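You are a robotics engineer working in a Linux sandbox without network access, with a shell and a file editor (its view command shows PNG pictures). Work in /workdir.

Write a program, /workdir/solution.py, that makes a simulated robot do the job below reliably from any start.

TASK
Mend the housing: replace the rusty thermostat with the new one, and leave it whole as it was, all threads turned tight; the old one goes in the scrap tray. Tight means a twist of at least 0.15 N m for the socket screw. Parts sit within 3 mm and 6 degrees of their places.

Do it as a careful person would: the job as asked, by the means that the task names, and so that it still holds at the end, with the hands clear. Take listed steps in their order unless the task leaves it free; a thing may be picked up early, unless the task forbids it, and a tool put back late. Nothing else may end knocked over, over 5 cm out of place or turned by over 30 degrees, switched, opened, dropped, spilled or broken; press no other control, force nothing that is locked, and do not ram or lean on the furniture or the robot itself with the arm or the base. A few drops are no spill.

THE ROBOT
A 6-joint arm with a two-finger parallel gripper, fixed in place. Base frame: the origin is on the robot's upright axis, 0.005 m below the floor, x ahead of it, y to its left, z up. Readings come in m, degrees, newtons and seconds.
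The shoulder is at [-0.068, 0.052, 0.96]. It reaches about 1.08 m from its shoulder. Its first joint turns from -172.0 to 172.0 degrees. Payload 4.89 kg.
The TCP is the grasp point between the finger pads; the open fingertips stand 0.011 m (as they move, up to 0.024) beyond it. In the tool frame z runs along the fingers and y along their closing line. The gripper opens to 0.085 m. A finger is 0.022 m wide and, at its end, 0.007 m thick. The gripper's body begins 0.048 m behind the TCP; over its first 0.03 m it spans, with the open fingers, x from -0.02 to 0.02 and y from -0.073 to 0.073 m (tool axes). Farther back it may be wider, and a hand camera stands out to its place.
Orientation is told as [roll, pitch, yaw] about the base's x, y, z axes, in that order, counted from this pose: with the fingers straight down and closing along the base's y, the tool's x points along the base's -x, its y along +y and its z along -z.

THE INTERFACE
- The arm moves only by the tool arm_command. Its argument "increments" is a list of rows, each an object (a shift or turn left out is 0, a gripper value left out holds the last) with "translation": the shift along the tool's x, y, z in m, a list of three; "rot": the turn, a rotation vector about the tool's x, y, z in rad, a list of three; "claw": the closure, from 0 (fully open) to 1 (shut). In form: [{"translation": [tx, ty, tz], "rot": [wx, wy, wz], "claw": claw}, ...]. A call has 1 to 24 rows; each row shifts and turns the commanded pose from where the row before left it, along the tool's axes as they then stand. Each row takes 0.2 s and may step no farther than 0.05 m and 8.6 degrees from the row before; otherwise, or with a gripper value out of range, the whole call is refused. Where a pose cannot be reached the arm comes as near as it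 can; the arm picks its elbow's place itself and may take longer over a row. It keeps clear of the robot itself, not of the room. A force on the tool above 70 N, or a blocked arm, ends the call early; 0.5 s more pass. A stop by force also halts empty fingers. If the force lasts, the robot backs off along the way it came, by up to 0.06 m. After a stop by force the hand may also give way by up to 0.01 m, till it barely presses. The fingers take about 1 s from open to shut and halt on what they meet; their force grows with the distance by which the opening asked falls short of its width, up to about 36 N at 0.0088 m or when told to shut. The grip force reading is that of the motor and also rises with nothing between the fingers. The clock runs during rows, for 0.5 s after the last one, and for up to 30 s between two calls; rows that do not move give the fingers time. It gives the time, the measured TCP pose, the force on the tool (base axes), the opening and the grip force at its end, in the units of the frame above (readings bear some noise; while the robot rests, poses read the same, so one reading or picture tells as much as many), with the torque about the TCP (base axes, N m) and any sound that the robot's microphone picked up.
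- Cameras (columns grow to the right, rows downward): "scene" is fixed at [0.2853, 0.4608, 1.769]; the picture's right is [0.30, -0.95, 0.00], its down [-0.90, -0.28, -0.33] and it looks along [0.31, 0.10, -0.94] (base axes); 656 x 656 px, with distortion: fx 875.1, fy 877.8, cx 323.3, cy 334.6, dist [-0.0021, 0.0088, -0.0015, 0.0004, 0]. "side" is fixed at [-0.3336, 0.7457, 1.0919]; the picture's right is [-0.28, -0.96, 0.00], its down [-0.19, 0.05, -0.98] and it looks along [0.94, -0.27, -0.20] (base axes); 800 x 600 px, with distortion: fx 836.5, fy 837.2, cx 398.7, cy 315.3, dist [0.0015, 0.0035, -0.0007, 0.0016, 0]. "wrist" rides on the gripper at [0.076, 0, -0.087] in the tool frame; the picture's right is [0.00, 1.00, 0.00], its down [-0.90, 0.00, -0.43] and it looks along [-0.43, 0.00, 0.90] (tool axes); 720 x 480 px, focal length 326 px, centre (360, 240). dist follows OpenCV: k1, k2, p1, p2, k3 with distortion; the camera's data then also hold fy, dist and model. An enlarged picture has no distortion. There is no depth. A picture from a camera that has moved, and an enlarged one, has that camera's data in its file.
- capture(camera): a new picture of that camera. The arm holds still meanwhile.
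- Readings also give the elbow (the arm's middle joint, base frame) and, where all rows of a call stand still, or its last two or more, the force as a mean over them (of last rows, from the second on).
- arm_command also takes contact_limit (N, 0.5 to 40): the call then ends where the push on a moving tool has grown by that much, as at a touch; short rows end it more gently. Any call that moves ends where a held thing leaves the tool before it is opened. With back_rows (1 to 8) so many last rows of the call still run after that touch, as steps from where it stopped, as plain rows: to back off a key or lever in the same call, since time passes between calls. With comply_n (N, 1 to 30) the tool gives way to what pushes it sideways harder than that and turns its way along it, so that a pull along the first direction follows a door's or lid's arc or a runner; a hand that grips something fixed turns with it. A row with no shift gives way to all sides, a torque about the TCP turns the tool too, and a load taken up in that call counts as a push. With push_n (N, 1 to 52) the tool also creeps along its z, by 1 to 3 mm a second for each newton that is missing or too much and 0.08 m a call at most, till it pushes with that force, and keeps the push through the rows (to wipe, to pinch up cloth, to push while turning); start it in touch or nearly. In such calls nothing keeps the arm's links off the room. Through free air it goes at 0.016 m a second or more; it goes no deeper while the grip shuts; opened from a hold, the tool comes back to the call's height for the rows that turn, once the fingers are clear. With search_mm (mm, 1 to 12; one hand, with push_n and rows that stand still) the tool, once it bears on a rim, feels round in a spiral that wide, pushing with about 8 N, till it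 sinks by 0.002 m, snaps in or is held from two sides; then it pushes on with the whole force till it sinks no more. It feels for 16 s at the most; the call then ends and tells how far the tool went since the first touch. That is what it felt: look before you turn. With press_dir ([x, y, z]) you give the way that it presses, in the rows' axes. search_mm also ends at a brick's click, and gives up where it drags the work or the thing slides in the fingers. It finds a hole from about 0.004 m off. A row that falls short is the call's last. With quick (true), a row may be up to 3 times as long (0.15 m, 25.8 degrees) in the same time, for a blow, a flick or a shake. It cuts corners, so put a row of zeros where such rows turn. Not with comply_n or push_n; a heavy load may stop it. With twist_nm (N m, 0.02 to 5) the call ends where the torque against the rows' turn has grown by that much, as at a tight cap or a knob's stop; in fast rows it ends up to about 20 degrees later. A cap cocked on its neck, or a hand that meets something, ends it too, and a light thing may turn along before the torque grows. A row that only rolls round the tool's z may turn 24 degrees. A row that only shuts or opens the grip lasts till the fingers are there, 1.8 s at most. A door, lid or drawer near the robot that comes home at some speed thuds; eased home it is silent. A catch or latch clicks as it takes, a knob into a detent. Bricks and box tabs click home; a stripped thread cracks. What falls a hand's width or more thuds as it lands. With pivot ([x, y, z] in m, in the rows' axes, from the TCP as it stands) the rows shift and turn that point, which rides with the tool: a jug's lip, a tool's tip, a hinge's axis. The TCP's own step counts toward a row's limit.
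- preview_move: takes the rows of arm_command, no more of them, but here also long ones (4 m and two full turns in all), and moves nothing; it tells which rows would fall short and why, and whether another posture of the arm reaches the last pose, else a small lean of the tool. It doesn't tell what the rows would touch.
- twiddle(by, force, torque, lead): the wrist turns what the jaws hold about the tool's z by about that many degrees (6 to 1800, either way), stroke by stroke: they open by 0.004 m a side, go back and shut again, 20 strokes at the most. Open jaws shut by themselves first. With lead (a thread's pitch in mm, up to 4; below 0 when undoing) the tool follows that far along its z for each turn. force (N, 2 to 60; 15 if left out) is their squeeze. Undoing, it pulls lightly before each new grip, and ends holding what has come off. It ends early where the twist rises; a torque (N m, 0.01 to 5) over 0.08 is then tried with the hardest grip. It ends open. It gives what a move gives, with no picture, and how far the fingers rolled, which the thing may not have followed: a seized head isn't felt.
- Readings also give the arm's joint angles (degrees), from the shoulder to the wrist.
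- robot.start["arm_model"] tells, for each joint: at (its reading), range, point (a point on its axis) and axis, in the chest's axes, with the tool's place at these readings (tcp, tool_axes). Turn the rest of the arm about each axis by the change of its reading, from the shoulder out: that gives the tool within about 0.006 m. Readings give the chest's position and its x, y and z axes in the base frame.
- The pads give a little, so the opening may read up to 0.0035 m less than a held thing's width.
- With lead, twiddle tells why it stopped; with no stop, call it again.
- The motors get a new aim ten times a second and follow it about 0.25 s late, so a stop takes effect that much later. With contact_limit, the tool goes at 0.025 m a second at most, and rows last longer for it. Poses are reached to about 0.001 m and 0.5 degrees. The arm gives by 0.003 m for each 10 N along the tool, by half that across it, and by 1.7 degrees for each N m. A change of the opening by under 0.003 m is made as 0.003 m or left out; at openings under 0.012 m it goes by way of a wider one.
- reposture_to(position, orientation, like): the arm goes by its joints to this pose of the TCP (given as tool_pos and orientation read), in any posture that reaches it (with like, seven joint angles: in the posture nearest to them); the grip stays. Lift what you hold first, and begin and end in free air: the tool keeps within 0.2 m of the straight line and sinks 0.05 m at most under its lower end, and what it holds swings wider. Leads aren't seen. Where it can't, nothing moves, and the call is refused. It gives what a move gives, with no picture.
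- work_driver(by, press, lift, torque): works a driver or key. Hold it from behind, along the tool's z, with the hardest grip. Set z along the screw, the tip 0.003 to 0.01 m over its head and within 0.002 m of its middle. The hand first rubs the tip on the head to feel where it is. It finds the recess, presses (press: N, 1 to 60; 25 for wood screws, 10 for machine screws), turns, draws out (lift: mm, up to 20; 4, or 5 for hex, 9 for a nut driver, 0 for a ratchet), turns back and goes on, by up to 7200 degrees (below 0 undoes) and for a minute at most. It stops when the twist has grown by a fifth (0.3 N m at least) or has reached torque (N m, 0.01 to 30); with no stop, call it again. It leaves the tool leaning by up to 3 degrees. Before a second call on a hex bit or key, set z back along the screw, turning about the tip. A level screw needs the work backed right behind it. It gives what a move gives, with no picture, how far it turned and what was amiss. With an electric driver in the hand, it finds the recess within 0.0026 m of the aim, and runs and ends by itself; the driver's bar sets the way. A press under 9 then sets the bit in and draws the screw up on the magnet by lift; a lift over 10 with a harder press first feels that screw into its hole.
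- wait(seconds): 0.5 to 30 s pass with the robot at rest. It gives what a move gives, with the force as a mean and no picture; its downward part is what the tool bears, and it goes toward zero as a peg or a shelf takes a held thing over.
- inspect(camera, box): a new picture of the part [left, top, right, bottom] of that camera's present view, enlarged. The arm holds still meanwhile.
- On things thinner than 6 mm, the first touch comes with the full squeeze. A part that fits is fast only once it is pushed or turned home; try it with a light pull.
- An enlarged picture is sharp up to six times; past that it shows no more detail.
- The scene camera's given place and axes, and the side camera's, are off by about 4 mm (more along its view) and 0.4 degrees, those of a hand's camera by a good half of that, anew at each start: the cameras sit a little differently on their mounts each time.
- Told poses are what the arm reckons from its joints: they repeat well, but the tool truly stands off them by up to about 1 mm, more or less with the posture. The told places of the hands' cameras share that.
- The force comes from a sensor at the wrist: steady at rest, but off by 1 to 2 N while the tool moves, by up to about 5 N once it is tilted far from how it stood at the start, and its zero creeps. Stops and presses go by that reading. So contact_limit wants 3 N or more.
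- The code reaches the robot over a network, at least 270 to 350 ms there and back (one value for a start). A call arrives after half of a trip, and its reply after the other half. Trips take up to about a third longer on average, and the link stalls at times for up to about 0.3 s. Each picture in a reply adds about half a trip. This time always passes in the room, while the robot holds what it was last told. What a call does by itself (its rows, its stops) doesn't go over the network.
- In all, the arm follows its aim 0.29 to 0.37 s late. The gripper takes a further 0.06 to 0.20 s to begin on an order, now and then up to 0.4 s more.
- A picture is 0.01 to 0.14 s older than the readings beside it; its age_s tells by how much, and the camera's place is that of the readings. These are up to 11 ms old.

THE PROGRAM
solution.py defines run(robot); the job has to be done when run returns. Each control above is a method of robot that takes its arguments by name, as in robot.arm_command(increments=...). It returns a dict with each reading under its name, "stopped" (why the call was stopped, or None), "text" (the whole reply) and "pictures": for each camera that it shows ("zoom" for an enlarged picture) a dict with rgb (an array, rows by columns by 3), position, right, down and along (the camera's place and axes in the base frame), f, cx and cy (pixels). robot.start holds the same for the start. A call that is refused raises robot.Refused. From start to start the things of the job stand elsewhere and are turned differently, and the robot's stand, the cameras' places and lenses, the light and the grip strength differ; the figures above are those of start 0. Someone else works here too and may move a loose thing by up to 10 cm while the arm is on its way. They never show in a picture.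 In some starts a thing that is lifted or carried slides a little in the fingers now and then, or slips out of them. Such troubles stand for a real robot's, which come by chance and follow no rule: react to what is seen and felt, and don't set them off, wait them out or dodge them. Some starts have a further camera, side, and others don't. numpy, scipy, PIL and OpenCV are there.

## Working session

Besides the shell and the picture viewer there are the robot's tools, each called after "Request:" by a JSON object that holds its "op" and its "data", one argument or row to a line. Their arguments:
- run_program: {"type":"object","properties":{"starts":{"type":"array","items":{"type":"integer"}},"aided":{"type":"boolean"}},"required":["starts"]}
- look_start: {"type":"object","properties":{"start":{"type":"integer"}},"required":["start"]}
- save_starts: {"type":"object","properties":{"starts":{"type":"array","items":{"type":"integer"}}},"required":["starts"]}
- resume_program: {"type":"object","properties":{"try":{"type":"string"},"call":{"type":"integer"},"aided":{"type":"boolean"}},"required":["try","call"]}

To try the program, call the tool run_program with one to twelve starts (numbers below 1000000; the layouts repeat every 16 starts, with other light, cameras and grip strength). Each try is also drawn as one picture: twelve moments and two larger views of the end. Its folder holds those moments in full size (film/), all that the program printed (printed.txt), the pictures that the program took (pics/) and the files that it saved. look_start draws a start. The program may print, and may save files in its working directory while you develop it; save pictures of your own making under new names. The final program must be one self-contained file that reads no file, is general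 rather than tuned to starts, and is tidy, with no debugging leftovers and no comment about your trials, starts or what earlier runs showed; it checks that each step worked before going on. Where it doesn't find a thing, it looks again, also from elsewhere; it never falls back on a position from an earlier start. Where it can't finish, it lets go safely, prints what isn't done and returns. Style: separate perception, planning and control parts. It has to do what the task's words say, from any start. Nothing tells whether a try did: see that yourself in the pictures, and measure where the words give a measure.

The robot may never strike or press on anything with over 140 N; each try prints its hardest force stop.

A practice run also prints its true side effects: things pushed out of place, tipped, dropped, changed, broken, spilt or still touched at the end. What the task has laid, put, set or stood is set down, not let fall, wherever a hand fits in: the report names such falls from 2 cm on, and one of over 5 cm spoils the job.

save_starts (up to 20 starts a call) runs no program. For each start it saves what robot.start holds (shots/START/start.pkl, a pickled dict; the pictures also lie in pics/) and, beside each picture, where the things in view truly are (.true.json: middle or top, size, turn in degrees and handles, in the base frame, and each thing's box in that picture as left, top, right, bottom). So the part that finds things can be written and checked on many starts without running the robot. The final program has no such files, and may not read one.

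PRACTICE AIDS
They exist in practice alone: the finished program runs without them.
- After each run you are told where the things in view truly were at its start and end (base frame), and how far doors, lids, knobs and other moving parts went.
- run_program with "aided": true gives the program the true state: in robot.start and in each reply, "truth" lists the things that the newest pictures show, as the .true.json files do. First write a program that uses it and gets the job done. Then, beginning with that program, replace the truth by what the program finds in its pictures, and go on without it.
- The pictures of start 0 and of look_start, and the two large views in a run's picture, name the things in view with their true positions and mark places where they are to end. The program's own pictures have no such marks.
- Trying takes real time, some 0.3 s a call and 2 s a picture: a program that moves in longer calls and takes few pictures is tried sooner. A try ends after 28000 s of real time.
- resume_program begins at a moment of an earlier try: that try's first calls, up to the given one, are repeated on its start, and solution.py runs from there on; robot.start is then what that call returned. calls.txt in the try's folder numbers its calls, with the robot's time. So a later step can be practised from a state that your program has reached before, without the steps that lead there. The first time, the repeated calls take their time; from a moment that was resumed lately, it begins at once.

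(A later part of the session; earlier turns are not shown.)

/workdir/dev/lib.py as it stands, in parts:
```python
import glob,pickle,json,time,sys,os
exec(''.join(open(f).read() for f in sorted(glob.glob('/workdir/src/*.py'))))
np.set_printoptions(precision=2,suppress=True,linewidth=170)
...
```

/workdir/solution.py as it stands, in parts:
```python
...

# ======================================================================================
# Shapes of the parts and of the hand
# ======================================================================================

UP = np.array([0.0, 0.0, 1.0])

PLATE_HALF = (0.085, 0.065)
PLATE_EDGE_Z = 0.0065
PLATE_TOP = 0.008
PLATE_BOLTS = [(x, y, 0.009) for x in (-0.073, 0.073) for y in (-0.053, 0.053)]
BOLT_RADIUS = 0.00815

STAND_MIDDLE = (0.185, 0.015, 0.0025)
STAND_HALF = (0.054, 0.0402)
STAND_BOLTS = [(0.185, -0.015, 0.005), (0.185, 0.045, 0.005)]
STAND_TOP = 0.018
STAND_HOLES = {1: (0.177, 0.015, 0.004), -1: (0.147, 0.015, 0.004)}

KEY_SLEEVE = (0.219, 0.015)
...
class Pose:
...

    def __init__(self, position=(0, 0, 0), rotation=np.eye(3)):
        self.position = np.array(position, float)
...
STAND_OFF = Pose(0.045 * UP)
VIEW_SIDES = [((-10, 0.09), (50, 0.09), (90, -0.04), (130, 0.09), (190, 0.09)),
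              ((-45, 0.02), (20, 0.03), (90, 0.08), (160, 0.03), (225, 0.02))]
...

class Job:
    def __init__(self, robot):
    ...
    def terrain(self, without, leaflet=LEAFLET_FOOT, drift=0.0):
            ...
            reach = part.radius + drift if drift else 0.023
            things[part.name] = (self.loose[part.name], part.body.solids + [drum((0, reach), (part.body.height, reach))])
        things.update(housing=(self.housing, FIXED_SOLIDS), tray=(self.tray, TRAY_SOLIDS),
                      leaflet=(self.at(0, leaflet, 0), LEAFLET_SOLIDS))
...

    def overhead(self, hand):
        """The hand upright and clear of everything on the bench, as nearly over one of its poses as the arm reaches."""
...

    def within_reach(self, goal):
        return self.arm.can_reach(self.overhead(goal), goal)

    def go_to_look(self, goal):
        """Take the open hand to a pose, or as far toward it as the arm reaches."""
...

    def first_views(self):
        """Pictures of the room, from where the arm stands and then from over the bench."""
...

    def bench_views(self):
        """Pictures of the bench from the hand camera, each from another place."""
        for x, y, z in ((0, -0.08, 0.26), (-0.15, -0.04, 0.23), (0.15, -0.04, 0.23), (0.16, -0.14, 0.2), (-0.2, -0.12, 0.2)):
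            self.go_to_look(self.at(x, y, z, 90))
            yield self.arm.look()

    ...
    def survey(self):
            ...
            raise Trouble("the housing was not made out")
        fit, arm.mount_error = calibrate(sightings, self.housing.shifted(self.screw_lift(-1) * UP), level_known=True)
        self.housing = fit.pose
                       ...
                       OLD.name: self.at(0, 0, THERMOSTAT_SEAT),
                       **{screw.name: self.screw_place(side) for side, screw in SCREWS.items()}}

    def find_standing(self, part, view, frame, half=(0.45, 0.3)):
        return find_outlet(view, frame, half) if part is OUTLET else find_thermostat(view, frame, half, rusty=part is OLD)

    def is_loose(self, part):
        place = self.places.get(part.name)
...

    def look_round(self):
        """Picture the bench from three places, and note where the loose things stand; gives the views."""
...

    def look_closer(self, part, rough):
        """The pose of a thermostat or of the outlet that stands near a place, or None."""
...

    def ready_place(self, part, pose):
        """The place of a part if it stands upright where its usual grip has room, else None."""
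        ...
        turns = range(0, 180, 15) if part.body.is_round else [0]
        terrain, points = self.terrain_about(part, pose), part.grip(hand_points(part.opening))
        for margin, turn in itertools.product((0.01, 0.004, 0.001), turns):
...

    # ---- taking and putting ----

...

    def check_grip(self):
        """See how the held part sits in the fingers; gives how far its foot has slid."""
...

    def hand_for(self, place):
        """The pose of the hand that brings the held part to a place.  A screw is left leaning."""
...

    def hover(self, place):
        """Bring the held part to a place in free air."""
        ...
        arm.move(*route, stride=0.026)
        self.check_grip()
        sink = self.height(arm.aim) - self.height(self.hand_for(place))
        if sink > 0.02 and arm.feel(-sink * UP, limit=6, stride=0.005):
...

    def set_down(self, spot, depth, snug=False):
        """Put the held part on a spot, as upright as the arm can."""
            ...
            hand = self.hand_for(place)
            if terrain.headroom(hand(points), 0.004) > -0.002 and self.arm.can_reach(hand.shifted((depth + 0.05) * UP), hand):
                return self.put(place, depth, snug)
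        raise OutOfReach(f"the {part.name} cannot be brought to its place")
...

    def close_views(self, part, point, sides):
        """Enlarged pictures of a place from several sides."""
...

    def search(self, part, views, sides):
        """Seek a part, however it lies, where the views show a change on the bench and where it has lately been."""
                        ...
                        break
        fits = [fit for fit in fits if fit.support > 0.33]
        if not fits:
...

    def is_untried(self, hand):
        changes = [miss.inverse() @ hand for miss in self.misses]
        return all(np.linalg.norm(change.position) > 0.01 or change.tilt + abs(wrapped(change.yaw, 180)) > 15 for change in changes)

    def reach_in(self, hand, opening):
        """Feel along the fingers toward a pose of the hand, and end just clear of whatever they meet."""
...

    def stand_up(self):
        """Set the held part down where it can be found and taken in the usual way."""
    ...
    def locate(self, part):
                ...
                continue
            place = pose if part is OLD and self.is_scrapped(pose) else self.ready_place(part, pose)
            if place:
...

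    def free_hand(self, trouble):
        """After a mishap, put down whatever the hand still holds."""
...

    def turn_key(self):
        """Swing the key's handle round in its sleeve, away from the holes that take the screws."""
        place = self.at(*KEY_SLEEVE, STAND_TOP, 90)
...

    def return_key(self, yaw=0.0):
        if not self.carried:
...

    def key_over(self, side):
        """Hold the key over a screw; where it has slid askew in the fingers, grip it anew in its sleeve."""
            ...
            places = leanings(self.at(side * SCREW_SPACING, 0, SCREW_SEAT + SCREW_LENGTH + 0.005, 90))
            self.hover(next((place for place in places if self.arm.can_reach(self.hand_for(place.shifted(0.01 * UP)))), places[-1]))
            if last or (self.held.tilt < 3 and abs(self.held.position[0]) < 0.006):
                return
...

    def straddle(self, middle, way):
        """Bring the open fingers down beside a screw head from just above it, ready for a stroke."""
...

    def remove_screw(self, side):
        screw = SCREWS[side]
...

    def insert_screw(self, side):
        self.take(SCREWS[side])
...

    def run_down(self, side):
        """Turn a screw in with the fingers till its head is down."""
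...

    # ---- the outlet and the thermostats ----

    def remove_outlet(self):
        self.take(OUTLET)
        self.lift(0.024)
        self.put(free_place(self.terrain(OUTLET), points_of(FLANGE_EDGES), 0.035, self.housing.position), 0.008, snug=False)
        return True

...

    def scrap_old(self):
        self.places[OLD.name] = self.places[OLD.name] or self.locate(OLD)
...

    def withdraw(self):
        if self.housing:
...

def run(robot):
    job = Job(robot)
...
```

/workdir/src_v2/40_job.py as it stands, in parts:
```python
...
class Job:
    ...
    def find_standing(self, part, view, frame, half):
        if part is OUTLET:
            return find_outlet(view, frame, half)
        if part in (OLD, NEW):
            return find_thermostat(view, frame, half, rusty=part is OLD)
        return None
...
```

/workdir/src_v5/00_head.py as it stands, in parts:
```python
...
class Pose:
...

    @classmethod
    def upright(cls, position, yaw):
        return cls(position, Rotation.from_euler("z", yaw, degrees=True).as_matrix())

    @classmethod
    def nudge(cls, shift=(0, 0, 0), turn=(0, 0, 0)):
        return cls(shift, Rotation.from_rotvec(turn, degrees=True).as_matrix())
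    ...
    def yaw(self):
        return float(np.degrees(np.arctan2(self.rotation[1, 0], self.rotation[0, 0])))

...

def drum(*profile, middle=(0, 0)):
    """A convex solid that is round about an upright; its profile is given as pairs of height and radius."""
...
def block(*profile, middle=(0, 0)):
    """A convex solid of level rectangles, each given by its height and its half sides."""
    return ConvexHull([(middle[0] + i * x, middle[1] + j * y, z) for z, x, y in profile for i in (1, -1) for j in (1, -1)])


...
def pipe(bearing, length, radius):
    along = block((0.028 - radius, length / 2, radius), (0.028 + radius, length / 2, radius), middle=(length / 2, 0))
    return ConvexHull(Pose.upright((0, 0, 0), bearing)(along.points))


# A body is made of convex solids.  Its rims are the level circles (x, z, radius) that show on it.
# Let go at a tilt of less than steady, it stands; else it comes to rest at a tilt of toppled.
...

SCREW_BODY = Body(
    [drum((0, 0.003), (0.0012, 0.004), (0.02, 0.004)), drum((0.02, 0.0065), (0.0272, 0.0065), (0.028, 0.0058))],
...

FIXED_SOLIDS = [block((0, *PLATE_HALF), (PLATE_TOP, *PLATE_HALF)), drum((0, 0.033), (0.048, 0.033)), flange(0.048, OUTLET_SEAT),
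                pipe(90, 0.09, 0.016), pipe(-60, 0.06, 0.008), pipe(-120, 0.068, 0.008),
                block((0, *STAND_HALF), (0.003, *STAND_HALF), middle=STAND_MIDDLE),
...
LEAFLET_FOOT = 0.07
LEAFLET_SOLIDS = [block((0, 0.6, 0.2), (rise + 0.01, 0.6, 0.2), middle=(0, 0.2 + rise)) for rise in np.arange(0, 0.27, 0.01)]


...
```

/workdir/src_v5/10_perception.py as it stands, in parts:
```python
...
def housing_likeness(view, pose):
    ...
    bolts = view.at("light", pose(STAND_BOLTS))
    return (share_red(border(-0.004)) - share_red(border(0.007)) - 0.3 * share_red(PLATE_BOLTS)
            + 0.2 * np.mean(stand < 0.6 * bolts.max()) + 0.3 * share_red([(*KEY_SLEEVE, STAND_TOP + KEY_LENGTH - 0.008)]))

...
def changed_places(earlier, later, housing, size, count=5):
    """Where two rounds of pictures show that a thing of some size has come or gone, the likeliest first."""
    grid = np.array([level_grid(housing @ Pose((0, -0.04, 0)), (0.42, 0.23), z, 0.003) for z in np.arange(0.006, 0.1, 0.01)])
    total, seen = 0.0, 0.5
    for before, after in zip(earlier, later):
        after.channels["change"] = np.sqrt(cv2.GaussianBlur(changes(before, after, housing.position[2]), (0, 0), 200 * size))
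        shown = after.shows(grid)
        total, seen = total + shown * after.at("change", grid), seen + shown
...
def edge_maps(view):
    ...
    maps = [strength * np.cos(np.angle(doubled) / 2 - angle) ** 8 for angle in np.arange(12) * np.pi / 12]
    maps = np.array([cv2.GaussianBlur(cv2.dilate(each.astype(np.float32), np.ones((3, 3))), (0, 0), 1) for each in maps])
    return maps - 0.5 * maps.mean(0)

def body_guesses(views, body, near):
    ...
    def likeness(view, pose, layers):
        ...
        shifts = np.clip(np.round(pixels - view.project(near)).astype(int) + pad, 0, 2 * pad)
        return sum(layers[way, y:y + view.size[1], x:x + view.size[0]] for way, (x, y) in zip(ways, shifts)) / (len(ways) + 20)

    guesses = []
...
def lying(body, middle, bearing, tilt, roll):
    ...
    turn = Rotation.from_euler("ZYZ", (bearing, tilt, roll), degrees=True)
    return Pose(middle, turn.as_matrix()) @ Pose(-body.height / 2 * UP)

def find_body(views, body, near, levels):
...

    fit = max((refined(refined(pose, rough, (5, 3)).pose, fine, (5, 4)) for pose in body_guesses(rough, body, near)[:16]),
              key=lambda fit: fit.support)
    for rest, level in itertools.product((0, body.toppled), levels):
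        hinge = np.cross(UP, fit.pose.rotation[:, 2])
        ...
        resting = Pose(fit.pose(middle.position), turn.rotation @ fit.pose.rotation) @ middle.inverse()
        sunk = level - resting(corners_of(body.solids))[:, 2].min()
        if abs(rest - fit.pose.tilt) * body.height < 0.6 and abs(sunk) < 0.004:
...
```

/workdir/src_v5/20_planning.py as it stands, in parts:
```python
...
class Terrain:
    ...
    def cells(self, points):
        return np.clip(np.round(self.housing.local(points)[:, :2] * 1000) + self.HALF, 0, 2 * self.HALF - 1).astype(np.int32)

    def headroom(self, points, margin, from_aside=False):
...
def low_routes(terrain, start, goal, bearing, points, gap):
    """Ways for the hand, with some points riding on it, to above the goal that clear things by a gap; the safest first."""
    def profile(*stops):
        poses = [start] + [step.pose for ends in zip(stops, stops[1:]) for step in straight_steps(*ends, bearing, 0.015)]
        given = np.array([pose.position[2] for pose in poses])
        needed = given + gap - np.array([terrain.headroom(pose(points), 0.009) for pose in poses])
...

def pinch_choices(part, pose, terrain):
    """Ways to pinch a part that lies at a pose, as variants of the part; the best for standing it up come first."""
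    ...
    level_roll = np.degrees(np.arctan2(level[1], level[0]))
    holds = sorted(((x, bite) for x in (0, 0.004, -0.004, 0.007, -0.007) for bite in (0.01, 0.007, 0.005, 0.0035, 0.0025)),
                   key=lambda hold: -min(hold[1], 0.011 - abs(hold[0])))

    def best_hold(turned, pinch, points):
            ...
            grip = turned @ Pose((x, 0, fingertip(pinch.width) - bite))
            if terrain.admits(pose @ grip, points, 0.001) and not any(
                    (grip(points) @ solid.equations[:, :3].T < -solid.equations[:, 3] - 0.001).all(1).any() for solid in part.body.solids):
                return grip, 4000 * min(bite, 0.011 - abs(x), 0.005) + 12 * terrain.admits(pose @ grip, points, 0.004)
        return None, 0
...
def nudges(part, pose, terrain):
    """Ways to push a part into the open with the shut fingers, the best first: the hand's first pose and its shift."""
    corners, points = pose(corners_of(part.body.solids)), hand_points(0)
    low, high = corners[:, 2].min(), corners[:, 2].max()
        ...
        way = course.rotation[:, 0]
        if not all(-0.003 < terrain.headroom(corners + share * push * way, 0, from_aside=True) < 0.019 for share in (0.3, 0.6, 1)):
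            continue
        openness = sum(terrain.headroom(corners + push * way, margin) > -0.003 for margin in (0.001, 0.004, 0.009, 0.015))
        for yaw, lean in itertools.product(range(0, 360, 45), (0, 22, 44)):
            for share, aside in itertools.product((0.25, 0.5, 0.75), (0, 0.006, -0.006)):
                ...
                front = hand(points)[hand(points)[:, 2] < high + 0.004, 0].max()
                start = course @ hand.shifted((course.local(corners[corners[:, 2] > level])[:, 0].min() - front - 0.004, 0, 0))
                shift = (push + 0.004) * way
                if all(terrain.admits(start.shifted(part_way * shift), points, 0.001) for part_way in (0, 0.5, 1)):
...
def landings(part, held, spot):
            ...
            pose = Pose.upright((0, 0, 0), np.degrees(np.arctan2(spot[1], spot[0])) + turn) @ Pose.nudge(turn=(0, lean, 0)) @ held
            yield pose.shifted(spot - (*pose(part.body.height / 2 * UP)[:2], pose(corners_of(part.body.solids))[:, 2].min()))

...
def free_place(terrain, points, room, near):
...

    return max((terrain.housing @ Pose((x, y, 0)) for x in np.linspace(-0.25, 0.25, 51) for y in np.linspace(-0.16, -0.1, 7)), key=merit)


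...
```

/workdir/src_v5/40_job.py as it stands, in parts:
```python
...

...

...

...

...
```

```bash
cd /workdir && python3 - <<'E'
exec(open('dev/ed.py').read())
import re,glob
# ---- head
sub(H,'''    @classmethod
    def nudge(''','''    @classmethod
    def spin(cls, yaw):
        return cls.upright((0, 0, 0), yaw)

    @classmethod
    def nudge(''')
for f in glob.glob('src/*.py'):
    s=open(f).read().replace('Pose.upright((0, 0, 0), ','Pose.spin(')
    s=re.sub(r'np\.degrees\(np\.arctan2\((\w+)\[1\], \1\[0\]\)\)',r'bearing_of(\1)',s)
    s=s.replace('corners_of(part.body.solids)','part.body.corners').replace('corners_of(body.solids)','body.corners')
    s=s.replace('part.body.height / 2 * UP','part.body.middle').replace('-body.height / 2 * UP','-body.middle').replace('body.height / 2 * UP','body.middle')
    open(f,'w').write(s)
sub(H,"        return float(np.degrees(np.arctan2(self.rotation[1, 0], self.rotation[0, 0])))","        return bearing_of(self.rotation[:, 0])")
sub(H,'''def drum(''','''def bearing_of(point):
    return float(np.degrees(np.arctan2(point[1], point[0])))


def drum(''')
sub(H,"middle[1] + j * y, z) for z, x, y in profile for i","middle[1] + j * y, z)\n                       for z, x, y in profile for i")
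between(H,'# A body is made of convex','SCREW_BODY =','''class Body(namedtuple("Body", "solids height rims steady toppled is_round")):
    """A part's shape, made of convex solids.  Its rims are the level circles (x, z, radius) that show on it.

    Let go at a tilt of less than steady, it stands; else it comes to rest at a tilt of toppled.
    """

    @property
    def corners(self):
        return corners_of(self.solids)

    @property
    def middle(self):
        return self.height / 2 * UP


''')
sub(H,"(PLATE_TOP, *PLATE_HALF)), drum((0, 0.033)","(PLATE_TOP, *PLATE_HALF)),\n                drum((0, 0.033)")
sub(H,"middle=(0, 0.2 + rise)) for rise","middle=(0, 0.2 + rise))\n                  for rise")
# ---- perception
sub(V,'''    return (share_red(border(-0.004))''','''    handle = [(*KEY_SLEEVE, STAND_TOP + KEY_LENGTH - 0.008)]
    return (share_red(border(-0.004))''')
sub(V,"share_red([(*KEY_SLEEVE, STAND_TOP + KEY_LENGTH - 0.008)]))","share_red(handle))")
sub(V,'''    grid = np.array([level_grid(housing @ Pose((0, -0.04, 0)), (0.42, 0.23), z, 0.003) for z in np.arange(0.006, 0.1, 0.01)])
''','''    bench = housing @ Pose((0, -0.04, 0))
    grid = np.array([level_grid(bench, (0.42, 0.23), z, 0.003) for z in np.arange(0.006, 0.1, 0.01)])
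''')
sub(V,'''        after.channels["change"] = np.sqrt(cv2.GaussianBlur(changes(before, after, housing.position[2]), (0, 0), 200 * size))
''','''        change = changes(before, after, bench.position[2])
        after.channels["change"] = np.sqrt(cv2.GaussianBlur(change, (0, 0), 200 * size))
''')
sub(V,'''    maps = np.array([cv2.GaussianBlur(cv2.dilate(each.astype(np.float32), np.ones((3, 3))), (0, 0), 1) for each in maps])
''','''    maps = [cv2.dilate(each.astype(np.float32), np.ones((3, 3))) for each in maps]
    maps = np.array([cv2.GaussianBlur(each, (0, 0), 1) for each in maps])
''')
sub(V,'''        return sum(layers[way, y:y + view.size[1], x:x + view.size[0]] for way, (x, y) in zip(ways, shifts)) / (len(ways) + 20)
''','''        width, height = view.size
        return sum(layers[way, y:y + height, x:x + width] for way, (x, y) in zip(ways, shifts)) / (len(ways) + 20)
''')
sub(V,'''    fit = max((refined(refined(pose, rough, (5, 3)).pose, fine, (5, 4)) for pose in body_guesses(rough, body, near)[:16]),
              key=lambda fit: fit.support)
''','''    guesses = [refined(pose, rough, (5, 3)).pose for pose in body_guesses(rough, body, near)[:16]]
    fit = max((refined(pose, fine, (5, 4)) for pose in guesses), key=lambda fit: fit.support)
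''')
# ---- planning
sub(P,'''        return np.clip(np.round(self.housing.local(points)[:, :2] * 1000) + self.HALF, 0, 2 * self.HALF - 1).astype(np.int32)
''','''        cells = np.round(self.housing.local(points)[:, :2] * 1000) + self.HALF
        return np.clip(cells, 0, 2 * self.HALF - 1).astype(np.int32)
''')
sub(P,'Ways for the hand, with some points riding on it, to above the goal that clear things by a gap; the safest first.','Ways to above the goal on which points that ride on the hand clear things by a gap; the safest first.')
sub(P,'''        poses = [start] + [step.pose for ends in zip(stops, stops[1:]) for step in straight_steps(*ends, bearing, 0.015)]
''','''        legs = zip(stops, stops[1:])
        poses = [start] + [step.pose for leg in legs for step in straight_steps(*leg, bearing, 0.015)]
''')
sub(P,'''    holds = sorted(((x, bite) for x in (0, 0.004, -0.004, 0.007, -0.007) for bite in (0.01, 0.007, 0.005, 0.0035, 0.0025)),
''','''    holds = sorted(itertools.product((0, 0.004, -0.004, 0.007, -0.007), (0.01, 0.007, 0.005, 0.0035, 0.0025)),
''')
sub(P,'''            if terrain.admits(pose @ grip, points, 0.001) and not any(
                    (grip(points) @ solid.equations[:, :3].T < -solid.equations[:, 3] - 0.001).all(1).any() for solid in part.body.solids):
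''','''            if terrain.admits(pose @ grip, points, 0.001) and not pierces(grip(points), part.body):
''')
sub(P,'''def pinch_choices(''','''def pierces(points, body):
    return any((points @ solid.equations[:, :3].T + solid.equations[:, 3] < -0.001).all(1).any()
               for solid in body.solids)


def pinch_choices(''')
sub(P,'''        if not all(-0.003 < terrain.headroom(corners + share * push * way, 0, from_aside=True) < 0.019 for share in (0.3, 0.6, 1)):
            continue
        openness = sum(terrain.headroom(corners + push * way, margin) > -0.003 for margin in (0.001, 0.004, 0.009, 0.015))
''','''        stages = [corners + share * push * way for share in (0.3, 0.6, 1)]
        if not all(-0.003 < terrain.headroom(stage, 0, from_aside=True) < 0.019 for stage in stages):
            continue
        openness = sum(terrain.headroom(stages[-1], margin) > -0.003 for margin in (0.001, 0.004, 0.009, 0.015))
''')
sub(P,'''                start = course @ hand.shifted((course.local(corners[corners[:, 2] > level])[:, 0].min() - front - 0.004, 0, 0))
''','''                rear = course.local(corners[corners[:, 2] > level])[:, 0].min()
                start = course @ hand.shifted((rear - front - 0.004, 0, 0))
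''')
sub(P,'''    return max((terrain.housing @ Pose((x, y, 0)) for x in np.linspace(-0.25, 0.25, 51) for y in np.linspace(-0.16, -0.1, 7)), key=merit)
''','''    spots = itertools.product(np.linspace(-0.25, 0.25, 51), np.linspace(-0.16, -0.1, 7), [0])
    return max((terrain.housing @ Pose(spot) for spot in spots), key=merit)
''')
E
awk 'length>120{print FILENAME":"FNR": "$0}' src/[0-3]*.py
```

```text
(no output)
```

```bash
cd /workdir && python3 - <<'E'
exec(open('dev/ed.py').read())
import re
s=open(J).read()
body=s[s.index('class Job:'):s.index('def run(robot)')]
body=re.sub(r'    # ---- .* ----\n\n','',body)
M={}
for m in re.finditer(r'^    def (\w+)\(.*?(?=^    def |\Z)',body,re.S|re.M): M[m.group(1)]=m.group(0).rstrip()+'\n'
def put(*names): return '\n'.join(n if n.startswith('    #') else M.pop(n) for n in names)
def sec(t): return f'    # ---- {t} ----\n'
M.pop('__init__')
out='''# ======================================================================================
# The job
# ======================================================================================

def first_found(find, views):
    return next(filter(None, map(find, views)), None)


class Bench:
    """What is known of where things are: places holds where parts were put, loose where they were last seen."""

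    def __init__(self):
        self.housing = None
        self.tray = None
        self.places = {}
        self.loose = {}

'''+put('at','height','raised','screw_place','is_loose','is_scrapped','terrain','terrain_about')+'''

class Scout(Bench):
    """Takes the empty hand about the bench and finds things with its camera."""

    def __init__(self, robot):
        super().__init__()
        self.arm = Arm(robot)
        self.rounds = []
        self.hints = []

'''+put(sec('getting about'),'overhead','rise','travel','within_reach','go_to_look',sec('things that stand'),'first_views','bench_views','seek','screw_lift','survey','find_standing','look_round','look_closer','look_at','seen_at',sec('things that have fallen'),'close_views','search')+'''

class Handler(Scout):
    """Takes parts and puts them down, and gets back those that slip out of the fingers."""

    def __init__(self, robot):
        super().__init__(robot)
        self.carried = None
        self.held = None
        self.misses = []

'''+put(sec('taking and putting'),'take','hold','lift','check_grip','hand_for','hover','lower','release','put','set_down','sits',sec('mishaps'),'ready_place','is_untried','reach_in','nudge','pick_up','stand_up','locate','let_go','free_hand','persist')+'''

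class Job(Handler):
    """The steps of the repair."""

'''+put(sec('the key'),'turn_key','return_key','key_over','tighten','crack',sec('the screws'),'straddle','strokes','unscrew','remove_screw','insert_screw','run_down',sec('the outlet and the thermostats'),'remove_outlet','scrap_old','seat',sec('the whole'),'withdraw','plan')+'\n\n'+s[s.index('def run(robot)'):]
print(M.keys())
open(J,'w').write(out)
sub(J,'''            things[part.name] = (self.loose[part.name], part.body.solids + [drum((0, reach), (part.body.height, reach))])
''','''            envelope = drum((0, reach), (part.body.height, reach))
            things[part.name] = (self.loose[part.name], part.body.solids + [envelope])
''')
sub(J,'''        for x, y, z in ((0, -0.08, 0.26), (-0.15, -0.04, 0.23), (0.15, -0.04, 0.23), (0.16, -0.14, 0.2), (-0.2, -0.12, 0.2)):
            self.go_to_look(self.at(x, y, z, 90))
''','''        for spot in VIEW_SPOTS:
            self.go_to_look(self.at(*spot, 90))
''')
sub(P,"VIEW_SIDES = [","VIEW_SPOTS = [(0, -0.08, 0.26), (-0.15, -0.04, 0.23), (0.15, -0.04, 0.23), (0.16, -0.14, 0.2), (-0.2, -0.12, 0.2)]\n# Two sets of sides from which to view a spot: the hand's yaw, and how far it stands back.\nVIEW_SIDES = [")
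sub(J,'''        return find_outlet(view, frame, half) if part is OUTLET else find_thermostat(view, frame, half, rusty=part is OLD)
''','''        if part is OUTLET:
            return find_outlet(view, frame, half)
        return find_thermostat(view, frame, half, rusty=part is OLD)
''')
between(J,'    def hover(self, place):','        self.check_grip()\n        sink','''    def route_to(self, goal):
        """The safest way that the arm can take with the held part to above a pose of the hand."""
        arm, part = self.arm, self.carried
        corners = part.body.corners
        points = np.concatenate([hand_points(part.width), self.held(corners), self.held(corners * (0.5, 0.5, 1))])
        for drift, gap in ((LOOSE_DRIFT, min(0.006 + 0.22 * part.body.height, 0.022)), (0, 0.005)):
            for route in low_routes(self.terrain(part, drift=drift), arm.aim, goal, arm.bearing, points, gap):
                if arm.can_reach(*route):
                    return route
        raise OutOfReach(f"the {part.name} cannot be brought to its place")

    def hover(self, place):
        """Bring the held part to a place in free air."""
        arm, part = self.arm, self.carried
        self.hints = self.hints[:1] + [place]
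        arm.move(*self.route_to(self.hand_for(place)), stride=0.026)
''')
sub(J,'''            if terrain.headroom(hand(points), 0.004) > -0.002 and self.arm.can_reach(hand.shifted((depth + 0.05) * UP), hand):
''','''            above = hand.shifted((depth + 0.05) * UP)
            if terrain.headroom(hand(points), 0.004) > -0.002 and self.arm.can_reach(above, hand):
''')
sub(J,'''        return self.terrain(part, max(LEAFLET_FOOT, self.housing.local(pose(part.body.corners))[:, 1].max() + 0.03))''','''        return self.terrain(part, max(LEAFLET_FOOT, self.housing.local(pose(part.body.corners))[:, 1].max() + 0.03))''')
between(J,'    def search(self, part','        fits = [fit for fit in fits if fit.support > 0.33]','''    def could_be(self, part, pose):
        """Whether a pose is above the bench and is not that of another thing that looks like the part."""
        twins = [self.loose.get(other.name) or self.places.get(other.name)
                 for other in PARTS if other.body is part.body and other.name != part.name]
        twins += [self.at(0, 0, OUTLET_SEAT - OUTLET_FLANGE)] * (part is OUTLET)
        middle, apart = part.body.middle, 0.02 if part in (OLD, NEW) else 0.007
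        return (self.housing.local(pose(part.body.corners))[:, 2].min() > -0.005
                and all(np.linalg.norm(pose(middle) - twin(middle)) > apart for twin in twins if twin))

    def search(self, part, views, sides):
        """Seek a part, however it lies, where the views show a change on the bench and where it has lately been."""
        recent, older = (changed_places(self.rounds[k], views, self.housing, part.body.height) for k in (-1, 0))
        levels = self.housing.position[2] + np.array([0, PLATE_TOP])
        tried, fits = [], []
        for point in recent[:2] + [hint(part.body.middle) for hint in self.hints] + recent[2:] + older:
            if all(np.linalg.norm(point - other) > 0.012 for other in tried):
                tried.append(point)
                fit = find_body(self.close_views(part, point, sides), part.body, point, levels)
                note("FOUND", part.name, self.housing.local(point) * 1000, self.housing.local(fit.pose(part.body.middle)) * 1000, round(fit.pose.tilt), round(fit.support, 2))
                if self.could_be(part, fit.pose):
                    fits.append(fit)
                    if fit.support > 0.43:
                        break
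''')
sub(J,'''        return all(np.linalg.norm(change.position) > 0.01 or change.tilt + abs(wrapped(change.yaw, 180)) > 15 for change in changes)
''','''        return all(np.linalg.norm(offset.position) > 0.01 or offset.tilt + abs(wrapped(offset.yaw, 180)) > 15
                   for offset in offsets)
''')
sub(J,"        changes = [miss.inverse()","        offsets = [miss.inverse()")
sub(J,'''            self.hover(next((place for place in places if self.arm.can_reach(self.hand_for(place.shifted(0.01 * UP)))), places[-1]))
''','''            reached = (place for place in places if self.arm.can_reach(self.hand_for(place.shifted(0.01 * UP))))
            self.hover(next(reached, places[-1]))
''')
sub(J,'''        self.put(free_place(self.terrain(OUTLET), points_of(FLANGE_EDGES), 0.035, self.housing.position), 0.008, snug=False)
''','''        place = free_place(self.terrain(OUTLET), points_of(FLANGE_EDGES), 0.035, self.housing.position)
        self.put(place, 0.008, snug=False)
''')
E
awk 'length>120{print FILENAME":"FNR": "$0}' src/*.py | grep -v "note("; python3 dev/build.py; python3 -c "import solution"; python3 -m pyflakes solution.py 2>&1 | head; wc solution.py; grep -c note solution.py
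```

```text
dict_keys([])
python3.13: No module named pyflakes
 1842 10096 88635 solution.py
1
```

```bash
cd /workdir && python3 - <<'E'
exec(open('dev/ed.py').read())
sub(J,'''    def look_round(self):
        """Picture the bench from three places, and note where the loose things stand; gives the views."""''','''    def look_round(self, count=3):
        """Picture the bench from so many places, and note where the loose things stand; gives the views."""''')
sub(J,"itertools.islice(self.bench_views(), 3))","itertools.islice(self.bench_views(), count))")
sub(J,"            views = self.look_round()\n            pose = self.loose","            views = self.look_round(3 + setbacks)\n            pose = self.loose")
sub(J,'''    def is_loose(self, part):''','''    def is_in_thread(self, side, place):
        return np.linalg.norm(self.screw_place(side, THREAD_LENGTH / 2).local(place.position)) < THREAD_LENGTH

    def is_loose(self, part):''')
sub(J,'''        screw = SCREWS[side]
        place = self.places[screw.name] = self.places[screw.name] or self.locate(screw)
        if np.linalg.norm(self.screw_place(side, THREAD_LENGTH / 2).local(place.position)) > THREAD_LENGTH:
            self.take(screw)
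''','''        if not self.is_in_thread(side, self.place_of(SCREWS[side])):
            self.take(SCREWS[side])
''')
sub(J,'''        self.places[OLD.name] = self.places[OLD.name] or self.locate(OLD)
        if not self.is_scrapped(self.places[OLD.name]):
            self.take(OLD)''','''        if not self.is_scrapped(self.place_of(OLD)):
            self.take(OLD)''')
sub(J,'''    def let_go(self):''','''    def place_of(self, part):
        self.places[part.name] = self.places[part.name] or self.locate(part)
        return self.places[part.name]

    def let_go(self):''')
between(J,'    def insert_screw(self, side):','    # ---- the outlet and the','''    def run_down(self, side, lift):
        """Turn a screw in with the fingers, from just above it; tells whether its head has come down."""
        middle = self.screw_place(side) @ SCREW.grip
        for _ in range(3):
            self.straddle(middle.shifted(0.001 * UP), -1)
            self.strokes(middle.shifted(0.001 * UP), -1, 4, pull=-0.001)
            self.strokes(middle, -1, int(lift / STROKE_LEAD))
            lift = self.screw_lift(side)
            if lift < 0.0008:
                return True
        return False

    def fit_screw(self, side):
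        """Put a screw in and run it down; one that has stuck on its way down is first taken out again."""
        if not self.is_in_thread(side, self.place_of(SCREWS[side])):
            self.take(SCREWS[side])
        elif not self.unscrew(side):
            return self.run_down(side, self.screw_lift(side))
        self.lift(0.018)
        self.put(self.screw_place(side, THREAD_LENGTH), OUTLET_FLANGE)
        return self.run_down(side, THREAD_LENGTH)

''')
between(J,'            ("put the left screw in"','            ("tighten the left','''            ("put the left screw in", again(self.fit_screw, -1)),
            ("put the right screw in", again(self.fit_screw, 1)),
''')
sub(J,'''            raise Trouble("no screw was felt where there should be one")''','''            self.places[SCREWS[side].name] = None
            raise Trouble("no screw was felt where there should be one")''')
E
grep -n -A16 "def screw_lift" src/40_job.py; grep -h "^LIFT" runs/0{26,27,30}_*/log.txt | awk '{printf "%s ", $3}' | cut -c1-1500
```

```text
121:    def screw_lift(self, side):
122-        """Feel with the shut fingers how far a screw stands above its seat."""
123-        arm = self.arm
124-        touch = self.screw_place(side).shifted((SCREW_LENGTH + FINGERTIP) * UP)
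125-        above = touch.shifted(0.014 * UP)
126-        if np.linalg.norm(touch.local(arm.aim.position)[:2]) < 0.005:
127-            arm.move(above, stride=0.01)
128-        else:
129-            self.travel(above, 0)
130-        arm.set_fingers(0)
131-        if not arm.feel(-0.024 * UP):
132-            self.places[SCREWS[side].name] = None
133-            raise Trouble("no screw was felt where there should be one")
134-        lift = self.height(arm.pose) - self.height(touch)
135-        arm.move(arm.aim.shifted(0.007 * UP))
136-        note("LIFT", side, round(lift * 1000, 2))
137-        return lift
-4.2 0.08 -0.02 0.6 0.1 0.2 0.2 0.2 1.33 0.11 0.11 0.01 0.21 1.99 0.11 0.11 0.11 0.41 -3.31 -0.11 -0.11 -0.21 -0.11 -2.07 -0.21 0.09 -0.11 0.29 -3.53 0.08 0.18 -0.02 0.18 0.96 -0.1 -0.1 0.0 0.1 -4.31 -0.12 -0.32 -0.22 -0.32 1.36 -0.09 0.11 0.01 -0.09 5.44 0.12 -0.08 -0.08 -0.18 -3.44 -0.02 -0.02 0.08 -0.02 -3.78 0.18 -0.12 -0.02 0.18 -2.61 -0.01 -0.11 -0.11 -0.11 0.29 0.2 0.4 0.1 0.1 -0.91 0.3 0.3 0.6 0.4 -3.35 -0.01 -0.11 0.15 -0.1 0.1 -0.1 -0.1 -2.21 -0.11 0.09 -0.01 0.09 2.16 0.11 -0.09 0.01 0.11 4.07 -0.18 0.12 0.02 -0.28 -0.35 0.1 -0.0 0.1 -0.0 -4.35 0.18 -0.02 -0.02 -0.12 4.21 0.12 -0.08 0.02 0.02 0.31 0.1 0.0 0.2 0.3 -3.23 -0.21 -0.01 0.19 -0.11 -4.48 0.18 -0.02 -0.02 -0.12 -1.35 0.09 -0.01 -0.01 0.09 1.11 0.1 0.0 0.0 -0.1 0.37 -0.1 -0.4 0.1 -0.2 1.72 -0.09 -0.09 0.01 -0.09 3.11 0.01 0.01 -0.19 -0.29 -0.26 -0.2 -0.1 -0.2 -0.1 -1.62 -0.21 -0.11 -0.31 -0.21 -0.73 0.1 0.2 0.1 -0.1 1.96 -0.09 -0.09 0.01 0.01 
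```

```bash
cd /workdir && ls && wc -l src/* && cat dev/build.py && cat dev/x_fumble.py dev/x_limit.py dev/hook.py dev/odd.sh
```

```text
dev
pics
runs
shots
solution.py
src
src_v2
src_v3
src_v4
src_v5
start0
  214 src/00_head.py
  528 src/10_perception.py
  262 src/20_planning.py
  147 src/30_control.py
  708 src/40_job.py
 1859 total
import glob,sys,re
src=''.join(open(f).read() for f in sorted(glob.glob('/workdir/src/*.py')))
if len(sys.argv)==1:
    src=''.join(l for l in src.splitlines(True) if not re.match(r'\s*note\(',l))
open('/workdir/solution.py','w').write(src+''.join(open(f).read() for f in sys.argv[1:]))
# practice only: open the fingers once in some carries, to exercise the recovery
FUMBLE = globals().get('FUMBLE', 0.6)
MODES = globals().get('MODES', ['lift', 'route', 'route', 'lower'])
_fol = Arm.follow
_fum = dict(rng=None, plan={})
def _follow(self, steps, **kw):
    job = _JOB[0]
    names = [f.name for f in _tb.extract_stack()]
    if job is not None and job.carried and 'persist' in names and not {'locate', 'free_hand'} & set(names) and len(steps) > 2:
        if _fum['rng'] is None: _fum['rng'] = np.random.default_rng(int(abs(job.housing.position[0]) * 1e7))
        rng = _fum['rng']
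        key = (job.carried.name, names[names.index('persist') + 2])
        if key not in _fum['plan']:
            p = FUMBLE.get(job.carried.name.split()[-1], 0) if isinstance(FUMBLE, dict) else FUMBLE
            _fum['plan'][key] = MODES[rng.integers(len(MODES))] if rng.random() < p else None
        mode = 'lift' if 'lift' in names else 'lower' if 'lower' in names else 'route' if 'hover' in names else ''
        if _fum['plan'][key] == mode:
            _fum['plan'][key] = None
            k = rng.integers(1, len(steps)) if mode != 'lower' else rng.integers(1, max(2, len(steps) // 2))
            steps = (steps + steps[-1:] * 3)[:k + 2]
            steps[k] = Step(steps[k].pose, job.carried.width + 0.012)
            try: _fol(self, steps)
            except Dropped: pass
            note('FUMBLE', mode, job.carried.name, job.housing.local((self.pose @ job.held).position) * 1000)
            try: _fol(self, [Step(self.aim.shifted(0.02 * i * UP)) for i in (0, 1, 2)])
            except Dropped: pass
            raise Dropped('fumbled')
    return _fol(self, steps, **kw)
Arm.follow = _follow
_fol0 = Arm.follow
def _follow0(self, steps, **kw):
    if self.robot.n > globals().get('MAXCALLS', 1300): raise RuntimeError('too many calls')
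    return _fol0(self, steps, **kw)
Arm.follow = _follow0
# ---------------- development hook ----------------
import pickle as _pk, traceback as _tb
np.set_printoptions(precision=2, suppress=True, linewidth=200)
_LOG = None
_JOB = [None]
def note(*a):
    print(*a, file=_LOG, flush=True)
class _Proxy:
    def __init__(s, r):
        s._r = r; s.start = r.start; s.Refused = r.Refused; s.n = 0; s.seen = {}
    def __getattr__(s, name):
        def call(**kw):
            s.n += 1
            o = getattr(s._r, name)(**kw)
            H = _JOB[0].housing if _JOB[0] is not None and _JOB[0].housing is not None else Pose()
            k = {a: (len(b) if a == 'increments' else b) for a, b in kw.items()}
            if 'tool_pos' in o:
                p = H.inverse() @ Pose(o['tool_pos'], Rotation.from_euler('xyz', o['orientation'], degrees=True).as_matrix())
                extra = [f'{a}={o[a]}' for a in o if 'sound' in a or 'heard' in a]
                note(f"{s.n} t={o['time_s']} {name[:3]} {list(k.values())} p={p.position*1000} y={p.yaw:.1f} tl={p.tilt:.1f} F={np.array(o.get('mean force', o['force']))@H.rotation} T={np.array(o['ft_torque'])@H.rotation} w={o['gripper_width']*1000:.1f} g={o['gripper_force']}", (o['stopped'] or '')[:170], *extra)
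                if name not in ('arm_command', 'wait') or 'short' in o['text']: note('   TEXT', o['text'].split('chest axes')[-1].split('\n', 1)[-1])
            else:
                note(s.n, name, k, o['text'][:200].replace('\n', ' ') if 'preview' in name and 'fall short' in o['text'] else '')
            if name in ('capture', 'inspect') and _JOB[0] is not None:
                a = _JOB[0].arm
                pic = list(o['pictures'].values())[0]
                _pk.dump(dict(n=s.n, pos=np.array(pic['position']), f=pic['f'], cx=pic['cx'], age=pic.get('age_s'), H=(H.position, H.rotation), hand=(a.pose.position, a.pose.rotation), err=(a.mount_error.position, a.mount_error.rotation), w=a.opening, truth=o.get('truth'), stack=[f.name for f in _tb.extract_stack()[:-1]][-7:]), open('views.pkl', 'ab'))
            lines = []
            for t in o.get('truth') or []:
                if 'centre' in t: lines.append((t['name'], tuple(t['centre']), t.get('yaw'), t.get('tilt'), tuple(t.get('foot_top_z', ()))))
            for l in lines:
                if l not in s.seen.get(l[0], []):
                    note('      *', l[0], H.local(l[1]) * 1000, 'yaw', None if l[2] is None else round(wrapped(l[2] - H.yaw)), 'tilt', l[3], (np.array(l[4]) - H.position[2]) * 1000)
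            for l in lines: s.seen[l[0]] = [m for m in lines if m[0] == l[0]]
            return o
        return call
_run = run
_plan = Job.plan
_init = Job.__init__
def _init2(self, robot):
    _init(self, robot); _JOB[0] = self
Job.__init__ = _init2
def _state(job):
    def enc(v):
        if isinstance(v, Part): return ('PART', v.name)
        if isinstance(v, Pose): return ('POSE', v.position.tolist(), v.rotation.tolist())
        if isinstance(v, list): return [enc(x) for x in v]
        if isinstance(v, dict): return {k: enc(x) for k, x in v.items()}
        if isinstance(v, np.ndarray): return v.tolist()
        if isinstance(v, np.floating): return float(v)
        return v
    return dict(job={k: enc(v) for k, v in vars(job).items() if k not in ('arm', 'robot', 'rounds', 'loose')}, arm={k: enc(v) for k, v in vars(job.arm).items() if k not in ('robot', 'reading', 'lens')})
RESUME = None
def _plan2(self):
    steps = _plan(self)
    if RESUME:
        def dec(v):
            if isinstance(v, tuple) and v and v[0] == 'POSE': return Pose(v[1], v[2])
            if isinstance(v, tuple) and v and v[0] == 'PART': return [p for p in (KEY, OUTLET, OLD, NEW, *SCREWS.values()) if p.name == v[1]][0]
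            if isinstance(v, list): return [dec(x) for x in v]
            if isinstance(v, dict): return {k: dec(x) for k, x in v.items()}
            return v
        for k, v in RESUME['job'].items(): setattr(self, k, dec(v))
        for k, v in RESUME['arm'].items(): setattr(self.arm, k, dec(v))
        steps = steps[RESUME['index']:RESUME.get('stop')]
    def wrap(i, name, f):
        def g():
            note('=====', i, name)
            print(repr(dict(_state(self), index=i, name=name, call=self.arm.robot.n)), file=open('states.txt', 'a'))
            f()
        return name, g
    return [wrap(i + (RESUME['index'] if RESUME else 0), *s) for i, s in enumerate(steps)]
Job.plan = _plan2
def run(robot):
    global _LOG
    _LOG = open('log.txt', 'w')
    _run(_Proxy(robot))
#!/bin/bash
# only what is out of the ordinary
for r in runs/$1; do echo -n "${r:5}: "; SKIP='^(HELD|LIFT|SEEN|TIGHT.*True|LOWER.*True -?[01]\.)' dev/rec.sh ${r:5} | tail -1 | sed -E 's/L True/L/g; s/a part slipped out of the fingers/slip/g; s/(#[0-9]+\|)+(#[0-9]+\|)/\2/g' | cut -c1-${W:-700}; done
```

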